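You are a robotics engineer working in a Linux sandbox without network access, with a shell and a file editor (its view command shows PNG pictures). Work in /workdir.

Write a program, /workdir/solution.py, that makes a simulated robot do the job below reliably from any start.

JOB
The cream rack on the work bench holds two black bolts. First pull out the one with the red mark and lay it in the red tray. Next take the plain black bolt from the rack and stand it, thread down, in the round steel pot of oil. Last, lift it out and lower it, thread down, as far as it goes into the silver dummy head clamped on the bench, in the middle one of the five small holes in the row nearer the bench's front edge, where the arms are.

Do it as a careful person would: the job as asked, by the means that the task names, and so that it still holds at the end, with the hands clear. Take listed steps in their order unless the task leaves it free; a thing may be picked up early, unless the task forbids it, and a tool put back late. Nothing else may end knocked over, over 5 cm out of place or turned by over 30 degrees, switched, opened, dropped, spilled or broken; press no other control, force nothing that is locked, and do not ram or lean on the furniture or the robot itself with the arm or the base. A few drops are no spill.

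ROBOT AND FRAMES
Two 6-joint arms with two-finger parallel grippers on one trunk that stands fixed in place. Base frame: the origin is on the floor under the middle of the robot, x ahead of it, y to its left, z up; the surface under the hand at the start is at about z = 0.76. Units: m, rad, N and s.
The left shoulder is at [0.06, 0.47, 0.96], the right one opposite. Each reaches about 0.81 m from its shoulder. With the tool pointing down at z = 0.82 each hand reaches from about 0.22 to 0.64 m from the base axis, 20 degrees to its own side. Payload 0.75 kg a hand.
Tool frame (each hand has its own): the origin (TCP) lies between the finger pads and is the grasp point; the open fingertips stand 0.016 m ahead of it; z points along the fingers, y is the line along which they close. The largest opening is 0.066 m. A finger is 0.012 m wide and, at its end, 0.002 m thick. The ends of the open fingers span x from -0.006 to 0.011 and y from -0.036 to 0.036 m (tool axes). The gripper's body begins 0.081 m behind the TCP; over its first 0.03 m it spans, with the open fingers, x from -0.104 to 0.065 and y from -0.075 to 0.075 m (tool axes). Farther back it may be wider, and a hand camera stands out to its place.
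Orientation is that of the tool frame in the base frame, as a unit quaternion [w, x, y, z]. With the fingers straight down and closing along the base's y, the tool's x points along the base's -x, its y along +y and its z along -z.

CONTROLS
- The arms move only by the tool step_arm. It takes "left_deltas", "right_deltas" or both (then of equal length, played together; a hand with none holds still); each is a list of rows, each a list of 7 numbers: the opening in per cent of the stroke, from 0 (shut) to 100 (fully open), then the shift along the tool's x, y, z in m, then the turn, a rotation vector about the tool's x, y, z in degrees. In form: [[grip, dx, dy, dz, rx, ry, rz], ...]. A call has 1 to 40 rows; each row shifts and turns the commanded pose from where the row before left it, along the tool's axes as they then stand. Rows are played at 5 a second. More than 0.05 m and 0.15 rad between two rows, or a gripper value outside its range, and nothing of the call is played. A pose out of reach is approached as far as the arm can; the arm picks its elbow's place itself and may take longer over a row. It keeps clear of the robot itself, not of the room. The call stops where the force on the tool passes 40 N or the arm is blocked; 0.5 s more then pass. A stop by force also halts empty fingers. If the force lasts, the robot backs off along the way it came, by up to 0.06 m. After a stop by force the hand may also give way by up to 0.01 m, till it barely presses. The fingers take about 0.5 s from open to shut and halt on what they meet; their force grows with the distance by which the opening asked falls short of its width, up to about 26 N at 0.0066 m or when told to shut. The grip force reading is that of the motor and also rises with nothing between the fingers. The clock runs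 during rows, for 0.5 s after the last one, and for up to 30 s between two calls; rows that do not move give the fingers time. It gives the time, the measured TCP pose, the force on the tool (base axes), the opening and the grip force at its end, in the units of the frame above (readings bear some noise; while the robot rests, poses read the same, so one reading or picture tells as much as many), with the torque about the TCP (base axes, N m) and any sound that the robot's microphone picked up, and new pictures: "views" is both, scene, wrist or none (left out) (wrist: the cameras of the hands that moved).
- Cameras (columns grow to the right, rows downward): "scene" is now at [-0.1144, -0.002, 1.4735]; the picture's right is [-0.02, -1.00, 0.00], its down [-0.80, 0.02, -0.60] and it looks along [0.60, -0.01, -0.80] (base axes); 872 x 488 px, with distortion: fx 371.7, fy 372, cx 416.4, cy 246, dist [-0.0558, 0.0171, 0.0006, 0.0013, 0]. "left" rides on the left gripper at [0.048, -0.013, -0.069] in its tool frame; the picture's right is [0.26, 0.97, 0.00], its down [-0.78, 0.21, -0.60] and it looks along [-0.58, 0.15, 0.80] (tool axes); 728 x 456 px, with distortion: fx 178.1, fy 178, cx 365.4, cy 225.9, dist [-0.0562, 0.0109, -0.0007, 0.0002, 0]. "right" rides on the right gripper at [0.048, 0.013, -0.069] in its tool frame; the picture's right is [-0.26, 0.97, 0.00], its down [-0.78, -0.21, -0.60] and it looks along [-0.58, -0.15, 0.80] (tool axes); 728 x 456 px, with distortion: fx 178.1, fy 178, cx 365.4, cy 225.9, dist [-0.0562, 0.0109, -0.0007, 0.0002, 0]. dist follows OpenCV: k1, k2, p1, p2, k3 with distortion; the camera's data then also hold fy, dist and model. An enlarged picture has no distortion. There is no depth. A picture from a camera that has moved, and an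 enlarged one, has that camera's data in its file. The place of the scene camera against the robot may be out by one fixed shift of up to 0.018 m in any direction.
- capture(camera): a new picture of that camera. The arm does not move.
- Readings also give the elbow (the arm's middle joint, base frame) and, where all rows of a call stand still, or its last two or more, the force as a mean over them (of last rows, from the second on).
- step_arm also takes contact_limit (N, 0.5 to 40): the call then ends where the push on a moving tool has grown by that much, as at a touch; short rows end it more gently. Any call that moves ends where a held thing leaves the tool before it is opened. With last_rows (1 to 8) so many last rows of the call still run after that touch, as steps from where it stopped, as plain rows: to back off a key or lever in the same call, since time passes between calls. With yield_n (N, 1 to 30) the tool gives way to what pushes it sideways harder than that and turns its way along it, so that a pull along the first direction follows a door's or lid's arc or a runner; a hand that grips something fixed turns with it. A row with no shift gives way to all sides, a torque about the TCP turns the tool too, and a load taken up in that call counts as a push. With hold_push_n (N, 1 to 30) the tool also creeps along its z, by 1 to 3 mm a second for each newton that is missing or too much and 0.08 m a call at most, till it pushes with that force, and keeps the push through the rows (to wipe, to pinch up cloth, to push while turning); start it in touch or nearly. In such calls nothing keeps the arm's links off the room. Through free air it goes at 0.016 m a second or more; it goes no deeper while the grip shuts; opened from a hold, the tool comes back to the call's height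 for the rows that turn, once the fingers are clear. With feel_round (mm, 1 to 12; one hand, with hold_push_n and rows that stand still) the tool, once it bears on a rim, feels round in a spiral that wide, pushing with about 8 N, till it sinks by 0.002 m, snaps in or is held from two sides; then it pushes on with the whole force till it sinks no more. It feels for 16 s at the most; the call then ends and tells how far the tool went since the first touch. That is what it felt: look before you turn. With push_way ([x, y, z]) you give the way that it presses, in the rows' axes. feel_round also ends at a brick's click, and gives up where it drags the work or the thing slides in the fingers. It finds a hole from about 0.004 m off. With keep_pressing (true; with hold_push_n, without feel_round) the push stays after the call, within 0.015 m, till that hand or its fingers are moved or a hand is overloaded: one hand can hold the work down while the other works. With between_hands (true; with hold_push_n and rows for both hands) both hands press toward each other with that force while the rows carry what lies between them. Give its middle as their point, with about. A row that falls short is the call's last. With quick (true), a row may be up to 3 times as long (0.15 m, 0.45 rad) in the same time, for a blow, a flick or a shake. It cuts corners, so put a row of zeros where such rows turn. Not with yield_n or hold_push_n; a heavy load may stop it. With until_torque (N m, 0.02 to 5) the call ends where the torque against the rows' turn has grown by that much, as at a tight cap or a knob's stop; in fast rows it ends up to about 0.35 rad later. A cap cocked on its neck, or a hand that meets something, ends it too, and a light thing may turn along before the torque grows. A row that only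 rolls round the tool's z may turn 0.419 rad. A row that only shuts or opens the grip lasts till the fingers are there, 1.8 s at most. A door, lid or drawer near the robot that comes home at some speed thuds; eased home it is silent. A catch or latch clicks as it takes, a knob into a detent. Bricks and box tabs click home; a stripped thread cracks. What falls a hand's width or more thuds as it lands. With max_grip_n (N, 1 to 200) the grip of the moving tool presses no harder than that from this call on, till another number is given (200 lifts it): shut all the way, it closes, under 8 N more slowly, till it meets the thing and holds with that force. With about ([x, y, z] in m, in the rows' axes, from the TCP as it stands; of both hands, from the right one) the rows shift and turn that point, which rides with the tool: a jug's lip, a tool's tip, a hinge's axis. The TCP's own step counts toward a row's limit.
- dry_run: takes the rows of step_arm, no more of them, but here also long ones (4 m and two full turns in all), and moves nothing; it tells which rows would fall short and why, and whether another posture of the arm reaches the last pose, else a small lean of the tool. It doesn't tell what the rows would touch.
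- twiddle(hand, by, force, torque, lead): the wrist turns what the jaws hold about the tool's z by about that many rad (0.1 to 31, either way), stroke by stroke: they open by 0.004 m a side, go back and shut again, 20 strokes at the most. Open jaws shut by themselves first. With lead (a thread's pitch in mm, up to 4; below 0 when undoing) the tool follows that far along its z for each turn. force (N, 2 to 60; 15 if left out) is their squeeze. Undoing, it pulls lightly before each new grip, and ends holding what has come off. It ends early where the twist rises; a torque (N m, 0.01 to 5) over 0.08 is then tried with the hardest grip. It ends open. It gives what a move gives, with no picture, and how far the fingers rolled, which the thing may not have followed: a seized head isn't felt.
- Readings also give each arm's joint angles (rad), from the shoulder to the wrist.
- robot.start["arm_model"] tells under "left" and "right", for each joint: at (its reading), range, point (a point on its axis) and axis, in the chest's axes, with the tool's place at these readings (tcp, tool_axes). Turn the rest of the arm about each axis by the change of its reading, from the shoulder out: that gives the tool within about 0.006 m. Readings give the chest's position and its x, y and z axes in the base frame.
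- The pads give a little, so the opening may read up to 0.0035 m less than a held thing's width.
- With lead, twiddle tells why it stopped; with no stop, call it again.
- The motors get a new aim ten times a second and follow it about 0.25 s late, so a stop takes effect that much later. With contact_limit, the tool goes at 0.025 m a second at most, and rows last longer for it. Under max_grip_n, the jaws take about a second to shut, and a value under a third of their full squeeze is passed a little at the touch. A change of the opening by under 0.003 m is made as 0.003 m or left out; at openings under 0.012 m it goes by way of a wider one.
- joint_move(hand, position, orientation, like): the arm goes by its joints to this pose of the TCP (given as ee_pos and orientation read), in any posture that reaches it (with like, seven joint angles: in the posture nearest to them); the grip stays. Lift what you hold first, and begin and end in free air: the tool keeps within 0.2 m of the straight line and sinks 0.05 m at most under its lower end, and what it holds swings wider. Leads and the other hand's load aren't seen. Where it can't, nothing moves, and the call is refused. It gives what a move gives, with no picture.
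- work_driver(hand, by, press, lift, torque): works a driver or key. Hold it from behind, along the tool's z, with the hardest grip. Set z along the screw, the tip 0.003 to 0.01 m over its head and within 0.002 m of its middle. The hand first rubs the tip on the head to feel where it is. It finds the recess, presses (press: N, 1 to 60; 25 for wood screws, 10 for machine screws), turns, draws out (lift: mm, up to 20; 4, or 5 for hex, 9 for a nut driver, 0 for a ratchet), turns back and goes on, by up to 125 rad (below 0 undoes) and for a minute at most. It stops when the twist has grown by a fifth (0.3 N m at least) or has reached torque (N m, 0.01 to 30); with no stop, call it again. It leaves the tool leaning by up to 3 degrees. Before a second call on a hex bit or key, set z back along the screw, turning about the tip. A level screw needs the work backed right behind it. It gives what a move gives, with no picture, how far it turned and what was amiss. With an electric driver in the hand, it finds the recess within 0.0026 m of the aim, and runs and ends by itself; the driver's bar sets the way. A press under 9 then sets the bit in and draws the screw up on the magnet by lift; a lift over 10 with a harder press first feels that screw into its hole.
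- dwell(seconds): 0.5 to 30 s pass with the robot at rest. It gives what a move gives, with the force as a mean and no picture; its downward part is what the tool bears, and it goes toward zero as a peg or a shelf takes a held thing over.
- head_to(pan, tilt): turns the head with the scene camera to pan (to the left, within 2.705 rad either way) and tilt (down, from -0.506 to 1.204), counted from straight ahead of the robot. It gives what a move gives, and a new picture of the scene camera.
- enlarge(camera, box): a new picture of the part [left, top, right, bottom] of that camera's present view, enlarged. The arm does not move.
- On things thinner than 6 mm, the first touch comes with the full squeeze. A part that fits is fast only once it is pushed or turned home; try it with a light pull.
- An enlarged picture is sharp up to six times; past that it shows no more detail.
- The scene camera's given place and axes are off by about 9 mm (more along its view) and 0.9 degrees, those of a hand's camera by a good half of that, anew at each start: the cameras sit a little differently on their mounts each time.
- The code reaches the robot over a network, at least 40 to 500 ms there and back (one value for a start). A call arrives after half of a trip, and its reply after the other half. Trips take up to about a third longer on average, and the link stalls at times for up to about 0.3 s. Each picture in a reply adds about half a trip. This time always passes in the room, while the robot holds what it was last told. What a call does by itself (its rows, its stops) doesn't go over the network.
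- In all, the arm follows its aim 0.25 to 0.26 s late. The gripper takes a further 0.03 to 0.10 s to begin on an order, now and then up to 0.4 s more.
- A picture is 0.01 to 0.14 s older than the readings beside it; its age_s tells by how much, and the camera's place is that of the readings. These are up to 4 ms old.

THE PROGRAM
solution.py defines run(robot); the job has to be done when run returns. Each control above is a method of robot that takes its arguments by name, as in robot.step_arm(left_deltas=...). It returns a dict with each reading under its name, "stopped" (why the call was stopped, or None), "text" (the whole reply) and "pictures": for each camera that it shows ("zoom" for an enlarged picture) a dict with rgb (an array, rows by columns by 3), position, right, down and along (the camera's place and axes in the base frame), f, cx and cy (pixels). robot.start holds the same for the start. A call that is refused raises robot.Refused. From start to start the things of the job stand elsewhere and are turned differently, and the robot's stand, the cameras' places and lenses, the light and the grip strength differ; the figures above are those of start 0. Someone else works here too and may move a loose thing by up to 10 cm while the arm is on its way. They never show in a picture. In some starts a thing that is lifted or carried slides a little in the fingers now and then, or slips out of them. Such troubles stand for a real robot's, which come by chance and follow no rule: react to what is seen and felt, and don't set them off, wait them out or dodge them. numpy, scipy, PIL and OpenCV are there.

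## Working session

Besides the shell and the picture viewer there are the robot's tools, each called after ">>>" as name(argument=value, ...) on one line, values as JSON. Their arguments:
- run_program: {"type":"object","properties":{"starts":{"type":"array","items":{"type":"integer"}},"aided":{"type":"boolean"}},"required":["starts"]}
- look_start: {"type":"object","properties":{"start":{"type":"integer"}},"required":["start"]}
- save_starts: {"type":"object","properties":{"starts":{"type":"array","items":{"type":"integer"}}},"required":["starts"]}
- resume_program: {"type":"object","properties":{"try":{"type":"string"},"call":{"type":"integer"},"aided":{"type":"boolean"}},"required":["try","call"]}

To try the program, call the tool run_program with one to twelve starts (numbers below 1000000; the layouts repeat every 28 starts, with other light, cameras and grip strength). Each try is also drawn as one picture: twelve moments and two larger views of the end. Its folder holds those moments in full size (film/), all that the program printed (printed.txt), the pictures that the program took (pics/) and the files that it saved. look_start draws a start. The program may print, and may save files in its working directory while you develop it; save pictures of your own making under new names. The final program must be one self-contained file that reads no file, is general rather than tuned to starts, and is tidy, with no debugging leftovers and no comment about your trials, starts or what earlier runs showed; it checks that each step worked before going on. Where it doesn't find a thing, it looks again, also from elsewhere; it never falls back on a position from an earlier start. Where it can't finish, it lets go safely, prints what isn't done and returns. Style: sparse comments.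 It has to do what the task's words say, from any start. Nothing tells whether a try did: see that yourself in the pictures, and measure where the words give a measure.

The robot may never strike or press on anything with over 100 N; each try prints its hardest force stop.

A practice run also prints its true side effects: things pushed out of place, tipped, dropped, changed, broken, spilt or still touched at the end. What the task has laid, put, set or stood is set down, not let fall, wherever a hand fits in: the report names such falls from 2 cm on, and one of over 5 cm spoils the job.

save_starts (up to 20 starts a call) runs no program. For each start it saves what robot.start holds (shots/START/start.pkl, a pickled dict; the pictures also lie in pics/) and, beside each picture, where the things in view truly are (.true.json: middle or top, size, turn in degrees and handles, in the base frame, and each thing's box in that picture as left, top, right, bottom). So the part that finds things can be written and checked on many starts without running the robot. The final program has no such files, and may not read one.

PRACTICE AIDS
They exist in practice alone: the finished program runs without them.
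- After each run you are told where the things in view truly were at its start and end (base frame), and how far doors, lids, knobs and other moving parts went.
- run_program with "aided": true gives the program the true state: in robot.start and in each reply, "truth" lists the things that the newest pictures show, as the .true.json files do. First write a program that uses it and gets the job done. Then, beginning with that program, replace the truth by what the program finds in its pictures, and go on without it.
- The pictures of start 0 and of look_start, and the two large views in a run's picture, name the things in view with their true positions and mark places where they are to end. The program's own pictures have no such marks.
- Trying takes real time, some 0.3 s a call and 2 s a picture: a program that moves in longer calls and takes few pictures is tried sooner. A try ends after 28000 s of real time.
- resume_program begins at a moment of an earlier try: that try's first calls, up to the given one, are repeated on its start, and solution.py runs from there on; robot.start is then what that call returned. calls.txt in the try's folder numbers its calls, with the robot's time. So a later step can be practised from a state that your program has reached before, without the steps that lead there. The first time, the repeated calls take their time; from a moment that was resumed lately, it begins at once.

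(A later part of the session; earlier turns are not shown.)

>>> run_program(starts=[3001,3044,3087,3130,3173,3216,3259,3302,3345,3388,3431,3474])

```text
start 3001: the program ran to its end; ended at 401 s after 211 calls; force stops 0; side effects: none; picture: runs/050_start3001/film.png
truly, at the start (base frame, m): red-marked reject bolt middle [0.55, -0.312, 0.837], turned 48.0 degrees; reject tray top [0.343, 0.229, 0.764], turned 120.0 degrees; head bolt middle [0.5, -0.268, 0.837], turned -90.0 degrees; steel oil pot middle [0.404, -0.001, 0.79], turned -30.0 degrees; red parts tray middle [0.343, 0.229, 0.78], turned 120.0 degrees; dummy head on the bench middle [0.63, 0.033, 0.843], turned -90.0 degrees; probe tool zero button middle [0.518, 0.403, 1.016], slid to -0.0 (shut 0.0, open 0.004); right seat foot middle [0.52, 0.391, 0.89], slid to -0.0 (shut 0.0, open 0.003); probe tool slide switch middle [0.518, 0.447, 1.016], slid to 0.0 (shut 0.0, open 0.012); black run-in button middle [0.515, -0.403, 0.836], slid to -0.0 (shut 0.0, open 0.004); fourth probe middle [0.52, 0.439, 0.845], slid to -0.0 (shut 0.0, open 0.014); green run-out button middle [0.515, -0.463, 0.836], slid to -0.0 (shut 0.0, open 0.004)
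truly, at the end (base frame, m): red-marked reject bolt middle [0.34, 0.233, 0.771], turned 33.0 degrees; reject tray top [0.343, 0.229, 0.764], turned 120.0 degrees; head bolt middle [0.582, 0.046, 0.843], turned 21.0 degrees; steel oil pot middle [0.404, -0.001, 0.79], turned -30.0 degrees; probe tool zero button middle [0.518, 0.403, 1.016], slid to -0.0 (shut 0.0, open 0.004); probe tool slide switch middle [0.518, 0.447, 1.016], slid to 0.0 (shut 0.0, open 0.012); multi-probe tool middle [0.531, 0.535, 0.973], turned -90.0 degrees; fourth probe middle [0.52, 0.439, 0.845], slid to -0.0 (shut 0.0, open 0.014); black run-in button middle [0.515, -0.403, 0.836], slid to -0.0 (shut 0.0, open 0.004); green run-out button middle [0.515, -0.463, 0.836], slid to -0.0 (shut 0.0, open 0.004); third probe middle [0.52, 0.535, 0.845], slid to -0.0 (shut 0.0, open 0.014); red parts tray middle [0.343, 0.229, 0.78], turned 120.0 degrees; second probe middle [0.52, 0.631, 0.845], slid to -0.0 (shut 0.0, open 0.014); main switch middle [0.655, -0.433, 0.844], turned to 90.0 degrees (shut 0.0, open 90.0)
truly, parts that move: probe tool zero button slides from 0 (shut) to 4 (open) mm: -0 at the start, -0 to -0 on the way, -0 at the end; right seat foot slides from 0 (shut) to 3 (open) mm: -0 at the start, -0 to -0 on the way, -0 at the end; probe tool slide switch slides from 0 (shut) to 12 (open) mm: 0 at the start, 0 to 0 on the way, 0 at the end; black run-in button slides from 0 (shut) to 4 (open) mm: -0 at the start, -0 to -0 on the way, -0 at the end; fourth probe slides from 0 (shut) to 14 (open) mm: -0 at the start, -0 to -0 on the way, -0 at the end; green run-out button slides from 0 (shut) to 4 (open) mm: -0 at the start, -0 to -0 on the way, -0 at the end; main switch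 turns from 0 (shut) to 90 (open) degrees: 90 at the start, 90 to 90 on the way, 90 at the end; third probe slides from 0 (shut) to 14 (open) mm: -0 at the start, -0 to -0 on the way, -0 at the end
Done

start 3044: the program ran to its end; ended at 373 s after 196 calls; force stops 0; side effects: none; picture: runs/050_start3044/film.png
truly, at the start (base frame, m): red-marked reject bolt middle [0.55, -0.262, 0.837], turned 48.0 degrees; reject tray top [0.305, 0.054, 0.764], turned -65.0 degrees; head bolt middle [0.5, -0.218, 0.837], turned -90.0 degrees; steel oil pot middle [0.377, -0.156, 0.79], turned -46.0 degrees; red parts tray middle [0.305, 0.054, 0.78], turned -65.0 degrees; dummy head on the bench middle [0.63, 0.083, 0.843], turned -90.0 degrees; bolt rack middle [0.6, -0.24, 0.79], turned -90.0 degrees; probe tool zero button middle [0.518, 0.453, 1.016], slid to -0.0 (shut 0.0, open 0.004)
truly, at the end (base frame, m): red-marked reject bolt middle [0.303, 0.056, 0.771], turned -135.0 degrees; reject tray top [0.305, 0.054, 0.764], turned -64.0 degrees; head bolt middle [0.583, 0.095, 0.843], turned -59.0 degrees; steel oil pot middle [0.377, -0.156, 0.79], turned -46.0 degrees; probe tool zero button middle [0.518, 0.453, 1.016], slid to -0.0 (shut 0.0, open 0.004); probe tool slide switch middle [0.518, 0.497, 1.016], slid to 0.0 (shut 0.0, open 0.012); right seat foot middle [0.52, 0.441, 0.89], slid to -0.0 (shut 0.0, open 0.003); multi-probe tool middle [0.531, 0.585, 0.973], turned -90.0 degrees; fifth probe middle [0.52, 0.393, 0.845], slid to -0.0 (shut 0.0, open 0.014); green run-out button middle [0.515, -0.412, 0.836], slid to -0.0 (shut 0.0, open 0.004); fourth probe middle [0.52, 0.489, 0.845], slid to -0.0 (shut 0.0, open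 0.014); black run-in button middle [0.515, -0.352, 0.836], slid to -0.0 (shut 0.0, open 0.004); third probe middle [0.52, 0.585, 0.845], slid to -0.0 (shut 0.0, open 0.014); second probe middle [0.52, 0.681, 0.845], slid to -0.0 (shut 0.0, open 0.014); main switch middle [0.655, -0.382, 0.844], turned to 90.0 degrees (shut 0.0, open 90.0)
truly, parts that move: probe tool zero button slides from 0 (shut) to 4 (open) mm: -0 at the start, -0 to -0 on the way, -0 at the end; green run-out button slides from 0 (shut) to 4 (open) mm: -0 at the start, -0 to -0 on the way, -0 at the end; black run-in button slides from 0 (shut) to 4 (open) mm: -0 at the start, -0 to -0 on the way, -0 at the end; main switch turns from 0 (shut) to 90 (open) degrees: 90 at the start, 90 to 90 on the way, 90 at the end; probe tool slide switch slides from 0 (shut) to 12 (open) mm: 0 at the start, 0 to 0 on the way, 0 at the end; right seat foot slides from 0 (shut) to 3 (open) mm: -0 at the start, -0 to -0 on the way, -0 at the end; fourth probe slides from 0 (shut) to 14 (open) mm: -0 at the start, -0 to -0 on the way, -0 at the end; third probe slides from 0 (shut) to 14 (open) mm: -0 at the start, -0 to -0 on the way, -0 at the end
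Done

start 3087: the program ran to its end; ended at 387 s after 201 calls; force stops 0; side effects: none; picture: runs/050_start3087/film.png
truly, at the start (base frame, m): red-marked reject bolt middle [0.55, -0.262, 0.837], turned 48.0 degrees; reject tray top [0.369, 0.231, 0.764], turned 152.0 degrees; head bolt middle [0.5, -0.218, 0.837], turned -90.0 degrees; steel oil pot middle [0.4, 0.049, 0.79], turned -140.0 degrees; red parts tray middle [0.369, 0.231, 0.78], turned 152.0 degrees; black run-in button middle [0.515, -0.353, 0.836], slid to -0.0 (shut 0.0, open 0.004); green run-out button middle [0.515, -0.413, 0.836], slid to -0.0 (shut 0.0, open 0.004); bolt rack middle [0.6, -0.24, 0.79], turned -90.0 degrees; probe tool zero button middle [0.518, 0.453, 1.016], slid to -0.0 (shut 0.0, open 0.004); dummy head on the bench middle [0.63, 0.083, 0.843], turned -90.0 degrees; right seat foot middle [0.52, 0.441, 0.89], slid to -0.0 (shut 0.0, open 0.003); main switch middle [0.655, -0.383, 0.844], turned to 90.0 degrees (shut 0.0, open 90.0); probe tool slide switch middle [0.518, 0.497, 1.016], slid to 0.0 (shut 0.0, open 0.012); fourth probe middle [0.52, 0.489, 0.845], slid to -0.0 (shut 0.0, open 0.014)
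truly, at the end (base frame, m): red-marked reject bolt middle [0.368, 0.233, 0.771], turned 65.0 degrees; reject tray top [0.369, 0.231, 0.764], turned 152.0 degrees; head bolt middle [0.582, 0.094, 0.843], turned -29.0 degrees; steel oil pot middle [0.4, 0.049, 0.79], turned -140.0 degrees; probe tool zero button middle [0.518, 0.453, 1.016], slid to -0.0 (shut 0.0, open 0.004); probe tool slide switch middle [0.518, 0.497, 1.016], slid to 0.0 (shut 0.0, open 0.012); right seat foot middle [0.52, 0.441, 0.89], slid to -0.0 (shut 0.0, open 0.003); multi-probe tool middle [0.531, 0.585, 0.973], turned -90.0 degrees; fourth probe middle [0.52, 0.489, 0.845], slid to -0.0 (shut 0.0, open 0.014); green run-out button middle [0.515, -0.413, 0.836], slid to -0.0 (shut 0.0, open 0.004); black run-in button middle [0.515, -0.353, 0.836], slid to -0.0 (shut 0.0, open 0.004); third probe middle [0.52, 0.585, 0.845], slid to -0.0 (shut 0.0, open 0.014); red parts tray middle [0.369, 0.231, 0.78], turned 152.0 degrees; second probe middle [0.52, 0.681, 0.845], slid to -0.0 (shut 0.0, open 0.014); left seat foot middle [0.52, 0.729, 0.89], slid to -0.0 (shut 0.0, open 0.003); main switch middle [0.655, -0.383, 0.844], turned to 90.0 degrees (shut 0.0, open 90.0)
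truly, parts that move: black run-in button slides from 0 (shut) to 4 (open) mm: -0 at the start, -0 to -0 on the way, -0 at the end; green run-out button slides from 0 (shut) to 4 (open) mm: -0 at the start, -0 to -0 on the way, -0 at the end; probe tool zero button slides from 0 (shut) to 4 (open) mm: -0 at the start, -0 to -0 on the way, -0 at the end; right seat foot slides from 0 (shut) to 3 (open) mm: -0 at the start, -0 to -0 on the way, -0 at the end; main switch turns from 0 (shut) to 90 (open) degrees: 90 at the start, 90 to 90 on the way, 90 at the end; probe tool slide switch slides from 0 (shut) to 12 (open) mm: 0 at the start, 0 to 0 on the way, 0 at the end; fourth probe slides from 0 (shut) to 14 (open) mm: -0 at the start, -0 to -0 on the way, -0 at the end; third probe slides from 0 (shut) to 14 (open) mm: -0 at the start, -0 to -0 on the way, -0 at the end
Done

start 3130: the program ran to its end; ended at 386 s after 196 calls; force stops 0; side effects: none; picture: runs/050_start3130/film.png
truly, at the start (base frame, m): red-marked reject bolt middle [0.55, -0.312, 0.837], turned 48.0 degrees; reject tray top [0.33, 0.201, 0.764], turned 156.0 degrees; head bolt middle [0.5, -0.268, 0.837], turned -90.0 degrees; steel oil pot middle [0.394, -0.263, 0.79], turned -162.0 degrees; red parts tray middle [0.33, 0.201, 0.78], turned 156.0 degrees; dummy head on the bench middle [0.63, 0.033, 0.843], turned -90.0 degrees; black run-in button middle [0.515, -0.402, 0.836], slid to -0.0 (shut 0.0, open 0.004); green run-out button middle [0.515, -0.462, 0.836], slid to -0.0 (shut 0.0, open 0.004); probe tool zero button middle [0.518, 0.403, 1.016], slid to -0.0 (shut 0.0, open 0.004); bolt rack middle [0.6, -0.29, 0.79], turned -90.0 degrees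; main switch middle [0.655, -0.432, 0.844], turned to 90.0 degrees (shut 0.0, open 90.0); probe tool slide switch middle [0.518, 0.447, 1.016], slid to 0.0 (shut 0.0, open 0.012)
truly, at the end (base frame, m): red-marked reject bolt middle [0.326, 0.206, 0.771], turned 67.0 degrees; reject tray top [0.33, 0.201, 0.764], turned 156.0 degrees; head bolt middle [0.582, 0.044, 0.843], turned -103.0 degrees; steel oil pot middle [0.394, -0.263, 0.79], turned -162.0 degrees; probe tool zero button middle [0.518, 0.403, 1.016], slid to -0.0 (shut 0.0, open 0.004); probe tool slide switch middle [0.518, 0.447, 1.016], slid to 0.0 (shut 0.0, open 0.012); multi-probe tool middle [0.531, 0.535, 0.973], turned -90.0 degrees; right seat foot middle [0.52, 0.391, 0.89], slid to -0.0 (shut 0.0, open 0.003); fourth probe middle [0.52, 0.439, 0.845], slid to -0.0 (shut 0.0, open 0.014); black run-in button middle [0.515, -0.402, 0.836], slid to -0.0 (shut 0.0, open 0.004); green run-out button middle [0.515, -0.462, 0.836], slid to -0.0 (shut 0.0, open 0.004); third probe middle [0.52, 0.535, 0.845], slid to -0.0 (shut 0.0, open 0.014); red parts tray middle [0.33, 0.201, 0.78], turned 156.0 degrees; second probe middle [0.52, 0.631, 0.845], slid to -0.0 (shut 0.0, open 0.014); main switch middle [0.655, -0.432, 0.844], turned to 90.0 degrees (shut 0.0, open 90.0)
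truly, parts that move: black run-in button slides from 0 (shut) to 4 (open) mm: -0 at the start, -0 to -0 on the way, -0 at the end; green run-out button slides from 0 (shut) to 4 (open) mm: -0 at the start, -0 to -0 on the way, -0 at the end; probe tool zero button slides from 0 (shut) to 4 (open) mm: -0 at the start, -0 to -0 on the way, -0 at the end; main switch turns from 0 (shut) to 90 (open) degrees: 90 at the start, 90 to 90 on the way, 90 at the end; probe tool slide switch slides from 0 (shut) to 12 (open) mm: 0 at the start, 0 to 0 on the way, 0 at the end; fourth probe slides from 0 (shut) to 14 (open) mm: -0 at the start, -0 to -0 on the way, -0 at the end; right seat foot slides from 0 (shut) to 3 (open) mm: -0 at the start, -0 to -0 on the way, -0 at the end; third probe slides from 0 (shut) to 14 (open) mm: -0 at the start, -0 to -0 on the way, -0 at the end
Done

start 3173: the program ran to its end; ended at 369 s after 179 calls; force stops 0; side effects: none; picture: runs/050_start3173/film.png
truly, at the start (base frame, m): red-marked reject bolt middle [0.55, -0.312, 0.837], turned 48.0 degrees; reject tray top [0.388, 0.132, 0.764], turned -47.0 degrees; head bolt middle [0.5, -0.268, 0.837], turned -90.0 degrees; steel oil pot middle [0.363, -0.21, 0.79], turned 71.0 degrees; red parts tray middle [0.388, 0.132, 0.78], turned -47.0 degrees; black run-in button middle [0.515, -0.403, 0.836], slid to -0.0 (shut 0.0, open 0.004); dummy head on the bench middle [0.63, 0.033, 0.843], turned -90.0 degrees; green run-out button middle [0.515, -0.463, 0.836], slid to -0.0 (shut 0.0, open 0.004); right seat foot middle [0.52, 0.391, 0.89], slid to -0.0 (shut 0.0, open 0.003); bolt rack middle [0.6, -0.29, 0.79], turned -90.0 degrees; main switch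 middle [0.655, -0.433, 0.844], turned to 90.0 degrees (shut 0.0, open 90.0); fourth probe middle [0.52, 0.439, 0.845], slid to -0.0 (shut 0.0, open 0.014)
truly, at the end (base frame, m): red-marked reject bolt middle [0.407, 0.154, 0.771], turned 71.0 degrees; reject tray top [0.388, 0.132, 0.764], turned -47.0 degrees; head bolt middle [0.583, 0.045, 0.843], turned -105.0 degrees; steel oil pot middle [0.363, -0.21, 0.79], turned 71.0 degrees; probe tool zero button middle [0.518, 0.403, 1.016], slid to -0.0 (shut 0.0, open 0.004); probe tool slide switch middle [0.518, 0.447, 1.016], slid to 0.0 (shut 0.0, open 0.012); multi-probe tool middle [0.531, 0.535, 0.973], turned -90.0 degrees; fourth probe middle [0.52, 0.439, 0.845], slid to -0.0 (shut 0.0, open 0.014); black run-in button middle [0.515, -0.403, 0.836], slid to -0.0 (shut 0.0, open 0.004); green run-out button middle [0.515, -0.463, 0.836], slid to -0.0 (shut 0.0, open 0.004); fifth probe middle [0.52, 0.343, 0.845], slid to -0.0 (shut 0.0, open 0.014); third probe middle [0.52, 0.535, 0.845], slid to -0.0 (shut 0.0, open 0.014); second probe middle [0.52, 0.631, 0.845], slid to -0.0 (shut 0.0, open 0.014); main switch middle [0.655, -0.433, 0.844], turned to 90.0 degrees (shut 0.0, open 90.0); red parts tray middle [0.388, 0.132, 0.78], turned -47.0 degrees
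truly, parts that move: black run-in button slides from 0 (shut) to 4 (open) mm: -0 at the start, -0 to -0 on the way, -0 at the end; green run-out button slides from 0 (shut) to 4 (open) mm: -0 at the start, -0 to -0 on the way, -0 at the end; right seat foot slides from 0 (shut) to 3 (open) mm: -0 at the start, -0 to -0 on the way, -0 at the end; main switch turns from 0 (shut) to 90 (open) degrees: 90 at the start, 90 to 90 on the way, 90 at the end; fourth probe slides from 0 (shut) to 14 (open) mm: -0 at the start, -0 to -0 on the way, -0 at the end; third probe slides from 0 (shut) to 14 (open) mm: -0 at the start, -0 to -0 on the way, -0 at the end; second probe slides from 0 (shut) to 14 (open) mm: -0 at the start, -0 to -0 on the way, -0 at the end; probe tool zero button slides from 0 (shut) to 4 (open) mm: -0 at the start, -0 to -0 on the way, -0 at the end
Done

start 3216: the program ran to its end; ended at 378 s after 196 calls; force stops 0; side effects: none; picture: runs/050_start3216/film.png
truly, at the start (base frame, m): red-marked reject bolt middle [0.55, -0.312, 0.837], turned 48.0 degrees; reject tray top [0.369, 0.063, 0.764], turned 59.0 degrees; head bolt middle [0.5, -0.268, 0.837], turned -90.0 degrees; steel oil pot middle [0.283, -0.151, 0.79], turned -1.0 degrees; red parts tray middle [0.369, 0.063, 0.78], turned 59.0 degrees; dummy head on the bench middle [0.63, 0.033, 0.843], turned -90.0 degrees; probe tool zero button middle [0.518, 0.403, 1.016], slid to -0.0 (shut 0.0, open 0.004)
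truly, at the end (base frame, m): red-marked reject bolt middle [0.361, 0.067, 0.771], turned -20.0 degrees; reject tray top [0.369, 0.063, 0.764], turned 59.0 degrees; head bolt middle [0.582, 0.045, 0.843], turned -28.0 degrees; steel oil pot middle [0.283, -0.151, 0.79], turned -1.0 degrees; probe tool zero button middle [0.518, 0.403, 1.016], slid to -0.0 (shut 0.0, open 0.004); probe tool slide switch middle [0.518, 0.447, 1.016], slid to 0.0 (shut 0.0, open 0.012); multi-probe tool middle [0.531, 0.535, 0.973], turned -90.0 degrees; right seat foot middle [0.52, 0.391, 0.89], slid to -0.0 (shut 0.0, open 0.003); black run-in button middle [0.515, -0.402, 0.836], slid to -0.0 (shut 0.0, open 0.004); fourth probe middle [0.52, 0.439, 0.845], slid to -0.0 (shut 0.0, open 0.014); green run-out button middle [0.515, -0.462, 0.836], slid to -0.0 (shut 0.0, open 0.004); third probe middle [0.52, 0.535, 0.845], slid to -0.0 (shut 0.0, open 0.014); second probe middle [0.52, 0.631, 0.845], slid to -0.0 (shut 0.0, open 0.014); main switch middle [0.655, -0.432, 0.844], turned to 90.0 degrees (shut 0.0, open 90.0)
truly, parts that move: probe tool zero button slides from 0 (shut) to 4 (open) mm: -0 at the start, -0 to -0 on the way, -0 at the end; black run-in button slides from 0 (shut) to 4 (open) mm: -0 at the start, -0 to -0 on the way, -0 at the end; green run-out button slides from 0 (shut) to 4 (open) mm: -0 at the start, -0 to -0 on the way, -0 at the end; main switch turns from 0 (shut) to 90 (open) degrees: 90 at the start, 90 to 90 on the way, 90 at the end; probe tool slide switch slides from 0 (shut) to 12 (open) mm: 0 at the start, 0 to 0 on the way, 0 at the end; right seat foot slides from 0 (shut) to 3 (open) mm: -0 at the start, -0 to -0 on the way, -0 at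 the end; fourth probe slides from 0 (shut) to 14 (open) mm: -0 at the start, -0 to -0 on the way, -0 at the end; third probe slides from 0 (shut) to 14 (open) mm: -0 at the start, -0 to -0 on the way, -0 at the end
Done

start 3259: the program ran to its end; ended at 354 s after 186 calls; force stops 0; side effects: none; picture: runs/050_start3259/film.png
truly, at the start (base frame, m): red-marked reject bolt middle [0.55, -0.262, 0.837], turned 48.0 degrees; reject tray top [0.354, 0.09, 0.764], turned -68.0 degrees; head bolt middle [0.5, -0.218, 0.837], turned -90.0 degrees; steel oil pot middle [0.364, -0.1, 0.79], turned 158.0 degrees; red parts tray middle [0.354, 0.09, 0.78], turned -68.0 degrees; black run-in button middle [0.515, -0.352, 0.836], slid to -0.0 (shut 0.0, open 0.004); green run-out button middle [0.515, -0.412, 0.836], slid to -0.0 (shut 0.0, open 0.004); dummy head on the bench middle [0.63, 0.083, 0.843], turned -90.0 degrees
truly, at the end (base frame, m): red-marked reject bolt middle [0.353, 0.094, 0.771], turned 13.0 degrees; reject tray top [0.354, 0.09, 0.764], turned -68.0 degrees; head bolt middle [0.583, 0.095, 0.843], turned -41.0 degrees; steel oil pot middle [0.364, -0.1, 0.79], turned 158.0 degrees; probe tool zero button middle [0.518, 0.453, 1.016], slid to -0.0 (shut 0.0, open 0.004); probe tool slide switch middle [0.518, 0.497, 1.016], slid to 0.0 (shut 0.0, open 0.012); right seat foot middle [0.52, 0.441, 0.89], slid to -0.0 (shut 0.0, open 0.003); multi-probe tool middle [0.531, 0.585, 0.973], turned -90.0 degrees; green run-out button middle [0.515, -0.412, 0.836], slid to -0.0 (shut 0.0, open 0.004); fourth probe middle [0.52, 0.489, 0.845], slid to -0.0 (shut 0.0, open 0.014); black run-in button middle [0.515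, -0.352, 0.836], slid to -0.0 (shut 0.0, open 0.004); third probe middle [0.52, 0.585, 0.845], slid to -0.0 (shut 0.0, open 0.014); second probe middle [0.52, 0.681, 0.845], slid to -0.0 (shut 0.0, open 0.014); main switch middle [0.655, -0.382, 0.844], turned to 90.0 degrees (shut 0.0, open 90.0)
truly, parts that move: black run-in button slides from 0 (shut) to 4 (open) mm: -0 at the start, -0 to -0 on the way, -0 at the end; green run-out button slides from 0 (shut) to 4 (open) mm: -0 at the start, -0 to -0 on the way, -0 at the end; main switch turns from 0 (shut) to 90 (open) degrees: 90 at the start, 90 to 90 on the way, 90 at the end; probe tool zero button slides from 0 (shut) to 4 (open) mm: -0 at the start, -0 to -0 on the way, -0 at the end; probe tool slide switch slides from 0 (shut) to 12 (open) mm: 0 at the start, 0 to 0 on the way, 0 at the end; right seat foot slides from 0 (shut) to 3 (open) mm: -0 at the start, -0 to -0 on the way, -0 at the end; fourth probe slides from 0 (shut) to 14 (open) mm: -0 at the start, -0 to -0 on the way, -0 at the end; third probe slides from 0 (shut) to 14 (open) mm: -0 at the start, -0 to -0 on the way, -0 at the end
Done

start 3302: the program ran to its end; ended at 421 s after 193 calls; force stops 0; side effects: none; picture: runs/050_start3302/film.png
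truly, at the start (base frame, m): red-marked reject bolt middle [0.55, -0.312, 0.837], turned 48.0 degrees; reject tray top [0.363, 0.06, 0.764], turned 66.0 degrees; head bolt middle [0.5, -0.268, 0.837], turned -90.0 degrees; steel oil pot middle [0.435, -0.115, 0.79], turned 169.0 degrees; red parts tray middle [0.363, 0.06, 0.78], turned 66.0 degrees; dummy head on the bench middle [0.63, 0.033, 0.843], turned -90.0 degrees; black run-in button middle [0.515, -0.402, 0.836], slid to -0.0 (shut 0.0, open 0.004); right seat foot middle [0.52, 0.391, 0.89], slid to -0.0 (shut 0.0, open 0.003); green run-out button middle [0.515, -0.462, 0.836], slid to -0.0 (shut 0.0, open 0.004); bolt rack middle [0.6, -0.29, 0.79], turned -90.0 degrees; fourth probe middle [0.52, 0.439, 0.845], slid to -0.0 (shut 0.0, open 0.014)
truly, at the end (base frame, m): red-marked reject bolt middle [0.355, 0.064, 0.771], turned -13.0 degrees; reject tray top [0.363, 0.06, 0.764], turned 66.0 degrees; head bolt middle [0.582, 0.046, 0.843], turned -59.0 degrees; steel oil pot middle [0.435, -0.115, 0.79], turned 169.0 degrees; probe tool zero button middle [0.518, 0.403, 1.016], slid to -0.0 (shut 0.0, open 0.004); probe tool slide switch middle [0.518, 0.447, 1.016], slid to 0.0 (shut 0.0, open 0.012); multi-probe tool middle [0.531, 0.535, 0.973], turned -90.0 degrees; right seat foot middle [0.52, 0.391, 0.89], slid to -0.0 (shut 0.0, open 0.003); fourth probe middle [0.52, 0.439, 0.845], slid to -0.0 (shut 0.0, open 0.014); black run-in button middle [0.515, -0.402, 0.836], slid to -0.0 (shut 0.0, open 0.004); green run-out button middle [0.515, -0.462, 0.836], slid to -0.0 (shut 0.0, open 0.004); third probe middle [0.52, 0.535, 0.845], slid to -0.0 (shut 0.0, open 0.014); second probe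 middle [0.52, 0.631, 0.845], slid to -0.0 (shut 0.0, open 0.014); main switch middle [0.655, -0.432, 0.844], turned to 90.0 degrees (shut 0.0, open 90.0)
truly, parts that move: black run-in button slides from 0 (shut) to 4 (open) mm: -0 at the start, -0 to -0 on the way, -0 at the end; right seat foot slides from 0 (shut) to 3 (open) mm: -0 at the start, -0 to -0 on the way, -0 at the end; green run-out button slides from 0 (shut) to 4 (open) mm: -0 at the start, -0 to -0 on the way, -0 at the end; fourth probe slides from 0 (shut) to 14 (open) mm: -0 at the start, -0 to -0 on the way, -0 at the end; main switch turns from 0 (shut) to 90 (open) degrees: 90 at the start, 90 to 90 on the way, 90 at the end; third probe slides from 0 (shut) to 14 (open) mm: -0 at the start, -0 to -0 on the way, -0 at the end; second probe slides from 0 (shut) to 14 (open) mm: -0 at the start, -0 to -0 on the way, -0 at the end; left seat foot slides from 0 (shut) to 3 (open) mm: -0 at the start, -0 to -0 on the way, -0 at the end
Done

start 3345: the program ran to its end; ended at 438 s after 191 calls; force stops 0; side effects: none; picture: runs/050_start3345/film.png
truly, at the start (base frame, m): red-marked reject bolt middle [0.55, -0.212, 0.837], turned 48.0 degrees; reject tray top [0.286, 0.186, 0.764], turned 115.0 degrees; head bolt middle [0.5, -0.168, 0.837], turned -90.0 degrees; steel oil pot middle [0.298, -0.004, 0.79], turned -22.0 degrees; red parts tray middle [0.286, 0.186, 0.78], turned 115.0 degrees; black run-in button middle [0.515, -0.302, 0.836], slid to -0.0 (shut 0.0, open 0.004); green run-out button middle [0.515, -0.362, 0.836], slid to -0.0 (shut 0.0, open 0.004); bolt rack middle [0.6, -0.19, 0.79], turned -90.0 degrees; dummy head on the bench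 middle [0.63, 0.133, 0.843], turned -90.0 degrees; main switch middle [0.655, -0.332, 0.844], turned to 90.0 degrees (shut 0.0, open 90.0)
truly, at the end (base frame, m): red-marked reject bolt middle [0.321, 0.198, 0.771], turned 21.0 degrees; reject tray top [0.284, 0.185, 0.764], turned 115.0 degrees; head bolt middle [0.582, 0.144, 0.843], turned 0.0 degrees; steel oil pot middle [0.298, -0.004, 0.79], turned -21.0 degrees; probe tool zero button middle [0.518, 0.503, 1.016], slid to -0.0 (shut 0.0, open 0.004); probe tool slide switch middle [0.518, 0.547, 1.016], slid to 0.0 (shut 0.0, open 0.012); right seat foot middle [0.52, 0.491, 0.89], slid to -0.0 (shut 0.0, open 0.003); multi-probe tool middle [0.531, 0.635, 0.973], turned -90.0 degrees; fifth probe middle [0.52, 0.443, 0.845], slid to -0.0 (shut 0.0, open 0.014); green run-out button middle [0.515, -0.362, 0.836], slid to -0.0 (shut 0.0, open 0.004); fourth probe middle [0.52, 0.539, 0.845], slid to -0.0 (shut 0.0, open 0.014); black run-in button middle [0.515, -0.302, 0.836], slid to -0.0 (shut 0.0, open 0.004); red parts tray middle [0.284, 0.185, 0.78], turned 115.0 degrees; third probe middle [0.52, 0.635, 0.845], slid to -0.0 (shut 0.0, open 0.014)
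truly, parts that move: black run-in button slides from 0 (shut) to 4 (open) mm: -0 at the start, -0 to -0 on the way, -0 at the end; green run-out button slides from 0 (shut) to 4 (open) mm: -0 at the start, -0 to -0 on the way, -0 at the end; main switch turns from 0 (shut) to 90 (open) degrees: 90 at the start, 90 to 90 on the way, 90 at the end; right seat foot slides from 0 (shut) to 3 (open) mm: -0 at the start, -0 to -0 on the way, -0 at the end; fourth probe slides from 0 (shut) to 14 (open) mm: -0 at the start, -0 to -0 on the way, -0 at the end; third probe slides from 0 (shut) to 14 (open) mm: -0 at the start, -0 to -0 on the way, -0 at the end; probe tool zero button slides from 0 (shut) to 4 (open) mm: -0 at the start, -0 to -0 on the way, -0 at the end; probe tool slide switch slides from 0 (shut) to 12 (open) mm: 0 at the start, 0 to 0 on the way, 0 at the end
Done

start 3388: the program ran to its end; ended at 364 s after 183 calls; force stops 0; side effects: none; picture: runs/050_start3388/film.png
truly, at the start (base frame, m): red-marked reject bolt middle [0.55, -0.312, 0.837], turned 48.0 degrees; reject tray top [0.302, 0.04, 0.764], turned -42.0 degrees; head bolt middle [0.5, -0.268, 0.837], turned -90.0 degrees; steel oil pot middle [0.335, -0.163, 0.79], turned -160.0 degrees; red parts tray middle [0.302, 0.04, 0.78], turned -42.0 degrees; black run-in button middle [0.515, -0.403, 0.836], slid to -0.0 (shut 0.0, open 0.004); green run-out button middle [0.515, -0.463, 0.836], slid to -0.0 (shut 0.0, open 0.004); dummy head on the bench middle [0.63, 0.033, 0.843], turned -90.0 degrees; bolt rack middle [0.6, -0.29, 0.79], turned -90.0 degrees; main switch middle [0.655, -0.433, 0.844], turned to 90.0 degrees (shut 0.0, open 90.0)
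truly, at the end (base frame, m): red-marked reject bolt middle [0.299, 0.042, 0.771], turned -125.0 degrees; reject tray top [0.302, 0.04, 0.764], turned -42.0 degrees; head bolt middle [0.583, 0.045, 0.843], turned -39.0 degrees; steel oil pot middle [0.335, -0.163, 0.79], turned -160.0 degrees; probe tool zero button middle [0.518, 0.403, 1.016], slid to -0.0 (shut 0.0, open 0.004); probe tool slide switch middle [0.518, 0.447, 1.016], slid to 0.0 (shut 0.0, open 0.012); multi-probe tool middle [0.531, 0.535, 0.973], turned -90.0 degrees; right seat foot middle [0.52, 0.391, 0.89], slid to -0.0 (shut 0.0, open 0.003); fourth probe middle [0.52, 0.439, 0.845], slid to -0.0 (shut 0.0, open 0.014); black run-in button middle [0.515, -0.403, 0.836], slid to -0.0 (shut 0.0, open 0.004); green run-out button middle [0.515, -0.463, 0.836], slid to -0.0 (shut 0.0, open 0.004); third probe middle [0.52, 0.535, 0.845], slid to -0.0 (shut 0.0, open 0.014); second probe middle [0.52, 0.631, 0.845], slid to -0.0 (shut 0.0, open 0.014); main switch middle [0.655, -0.433, 0.844], turned to 90.0 degrees (shut 0.0, open 90.0)
truly, parts that move: black run-in button slides from 0 (shut) to 4 (open) mm: -0 at the start, -0 to -0 on the way, -0 at the end; green run-out button slides from 0 (shut) to 4 (open) mm: -0 at the start, -0 to -0 on the way, -0 at the end; main switch turns from 0 (shut) to 90 (open) degrees: 90 at the start, 90 to 90 on the way, 90 at the end; probe tool zero button slides from 0 (shut) to 4 (open) mm: -0 at the start, -0 to -0 on the way, -0 at the end; probe tool slide switch slides from 0 (shut) to 12 (open) mm: 0 at the start, 0 to 0 on the way, 0 at the end; fourth probe slides from 0 (shut) to 14 (open) mm: -0 at the start, -0 to -0 on the way, -0 at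 the end; second probe slides from 0 (shut) to 14 (open) mm: -0 at the start, -0 to -0 on the way, -0 at the end; right seat foot slides from 0 (shut) to 3 (open) mm: -0 at the start, -0 to -0 on the way, -0 at the end
Done

start 3431: the program ran to its end; ended at 394 s after 205 calls; force stops 0; side effects: none; picture: runs/050_start3431/film.png
truly, at the start (base frame, m): red-marked reject bolt middle [0.55, -0.312, 0.837], turned 48.0 degrees; reject tray top [0.321, 0.224, 0.764], turned 0.0 degrees; head bolt middle [0.5, -0.268, 0.837], turned -90.0 degrees; steel oil pot middle [0.305, -0.255, 0.79], turned 57.0 degrees; red parts tray middle [0.321, 0.224, 0.78], turned 0.0 degrees; black run-in button middle [0.515, -0.403, 0.836], slid to -0.0 (shut 0.0, open 0.004); green run-out button middle [0.515, -0.463, 0.836], slid to -0.0 (shut 0.0, open 0.004); dummy head on the bench middle [0.63, 0.033, 0.843], turned -90.0 degrees; probe tool zero button middle [0.518, 0.403, 1.016], slid to -0.0 (shut 0.0, open 0.004); bolt rack middle [0.6, -0.29, 0.79], turned -90.0 degrees
truly, at the end (base frame, m): red-marked reject bolt middle [0.317, 0.229, 0.771], turned 93.0 degrees; reject tray top [0.321, 0.224, 0.764], turned 0.0 degrees; head bolt middle [0.582, 0.044, 0.843], turned -109.0 degrees; steel oil pot middle [0.305, -0.255, 0.79], turned 57.0 degrees; probe tool zero button middle [0.518, 0.403, 1.016], slid to -0.0 (shut 0.0, open 0.004); probe tool slide switch middle [0.518, 0.447, 1.016], slid to 0.0 (shut 0.0, open 0.012); multi-probe tool middle [0.531, 0.535, 0.973], turned -90.0 degrees; right seat foot middle [0.52, 0.391, 0.89], slid to -0.0 (shut 0.0, open 0.003); fourth probe middle [0.52, 0.439, 0.845], slid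 to -0.0 (shut 0.0, open 0.014); black run-in button middle [0.515, -0.403, 0.836], slid to -0.0 (shut 0.0, open 0.004); green run-out button middle [0.515, -0.463, 0.836], slid to -0.0 (shut 0.0, open 0.004); third probe middle [0.52, 0.535, 0.845], slid to -0.0 (shut 0.0, open 0.014); red parts tray middle [0.321, 0.224, 0.78], turned 0.0 degrees; second probe middle [0.52, 0.631, 0.845], slid to -0.0 (shut 0.0, open 0.014); main switch middle [0.655, -0.433, 0.844], turned to 90.0 degrees (shut 0.0, open 90.0)
truly, parts that move: black run-in button slides from 0 (shut) to 4 (open) mm: -0 at the start, -0 to -0 on the way, -0 at the end; green run-out button slides from 0 (shut) to 4 (open) mm: -0 at the start, -0 to -0 on the way, -0 at the end; probe tool zero button slides from 0 (shut) to 4 (open) mm: -0 at the start, -0 to -0 on the way, -0 at the end; main switch turns from 0 (shut) to 90 (open) degrees: 90 at the start, 90 to 90 on the way, 90 at the end; probe tool slide switch slides from 0 (shut) to 12 (open) mm: 0 at the start, 0 to 0 on the way, 0 at the end; right seat foot slides from 0 (shut) to 3 (open) mm: -0 at the start, -0 to -0 on the way, -0 at the end; fourth probe slides from 0 (shut) to 14 (open) mm: -0 at the start, -0 to -0 on the way, -0 at the end; third probe slides from 0 (shut) to 14 (open) mm: -0 at the start, -0 to -0 on the way, -0 at the end
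Done

start 3474: the program ran to its end; ended at 657 s after 282 calls; force stops 0; side effects: none; picture: runs/050_start3474/film.png
truly, at the start (base frame, m): red-marked reject bolt middle [0.55, -0.262, 0.837], turned 48.0 degrees; reject tray top [0.375, 0.022, 0.764], turned 158.0 degrees; head bolt middle [0.5, -0.218, 0.837], turned -90.0 degrees; steel oil pot middle [0.343, -0.192, 0.79], turned 7.0 degrees; red parts tray middle [0.375, 0.022, 0.78], turned 158.0 degrees; dummy head on the bench middle [0.63, 0.083, 0.843], turned -90.0 degrees; black run-in button middle [0.515, -0.353, 0.836], slid to -0.0 (shut 0.0, open 0.004); green run-out button middle [0.515, -0.413, 0.836], slid to -0.0 (shut 0.0, open 0.004); right seat foot middle [0.52, 0.441, 0.89], slid to -0.0 (shut 0.0, open 0.003)
truly, at the end (base frame, m): red-marked reject bolt middle [0.378, 0.021, 0.771], turned -110.0 degrees; reject tray top [0.375, 0.022, 0.764], turned 158.0 degrees; head bolt middle [0.583, 0.096, 0.843], turned -70.0 degrees; steel oil pot middle [0.343, -0.192, 0.79], turned 7.0 degrees; probe tool zero button middle [0.518, 0.453, 1.016], slid to -0.0 (shut 0.0, open 0.004); probe tool slide switch middle [0.518, 0.497, 1.016], slid to 0.0 (shut 0.0, open 0.012); right seat foot middle [0.52, 0.441, 0.89], slid to -0.0 (shut 0.0, open 0.003); multi-probe tool middle [0.531, 0.585, 0.973], turned -90.0 degrees; green run-out button middle [0.515, -0.413, 0.836], slid to -0.0 (shut 0.0, open 0.004); black run-in button middle [0.515, -0.353, 0.836], slid to -0.0 (shut 0.0, open 0.004); fourth probe middle [0.52, 0.489, 0.845], slid to -0.0 (shut 0.0, open 0.014); third probe middle [0.52, 0.585, 0.845], slid to -0.0 (shut 0.0, open 0.014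); second probe middle [0.52, 0.681, 0.845], slid to -0.0 (shut 0.0, open 0.014); left seat foot middle [0.52, 0.729, 0.89], slid to -0.0 (shut 0.0, open 0.003); main switch middle [0.655, -0.383, 0.844], turned to 90.0 degrees (shut 0.0, open 90.0)
truly, parts that move: black run-in button slides from 0 (shut) to 4 (open) mm: -0 at the start, -0 to -0 on the way, -0 at the end; green run-out button slides from 0 (shut) to 4 (open) mm: -0 at the start, -0 to -0 on the way, -0 at the end; right seat foot slides from 0 (shut) to 3 (open) mm: -0 at the start, -0 to -0 on the way, -0 at the end; main switch turns from 0 (shut) to 90 (open) degrees: 90 at the start, 90 to 90 on the way, 90 at the end; fourth probe slides from 0 (shut) to 14 (open) mm: -0 at the start, -0 to -0 on the way, -0 at the end; third probe slides from 0 (shut) to 14 (open) mm: -0 at the start, -0 to -0 on the way, -0 at the end; second probe slides from 0 (shut) to 14 (open) mm: -0 at the start, -0 to -0 on the way, -0 at the end; probe tool zero button slides from 0 (shut) to 4 (open) mm: -0 at the start, -0 to -0 on the way, -0 at the end
Trouble: the red-marked bolt does not show where it was let go
Trouble: the red-marked bolt slipped out of the left hand
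Trouble: the red-marked bolt slipped out of the left hand
Done
```

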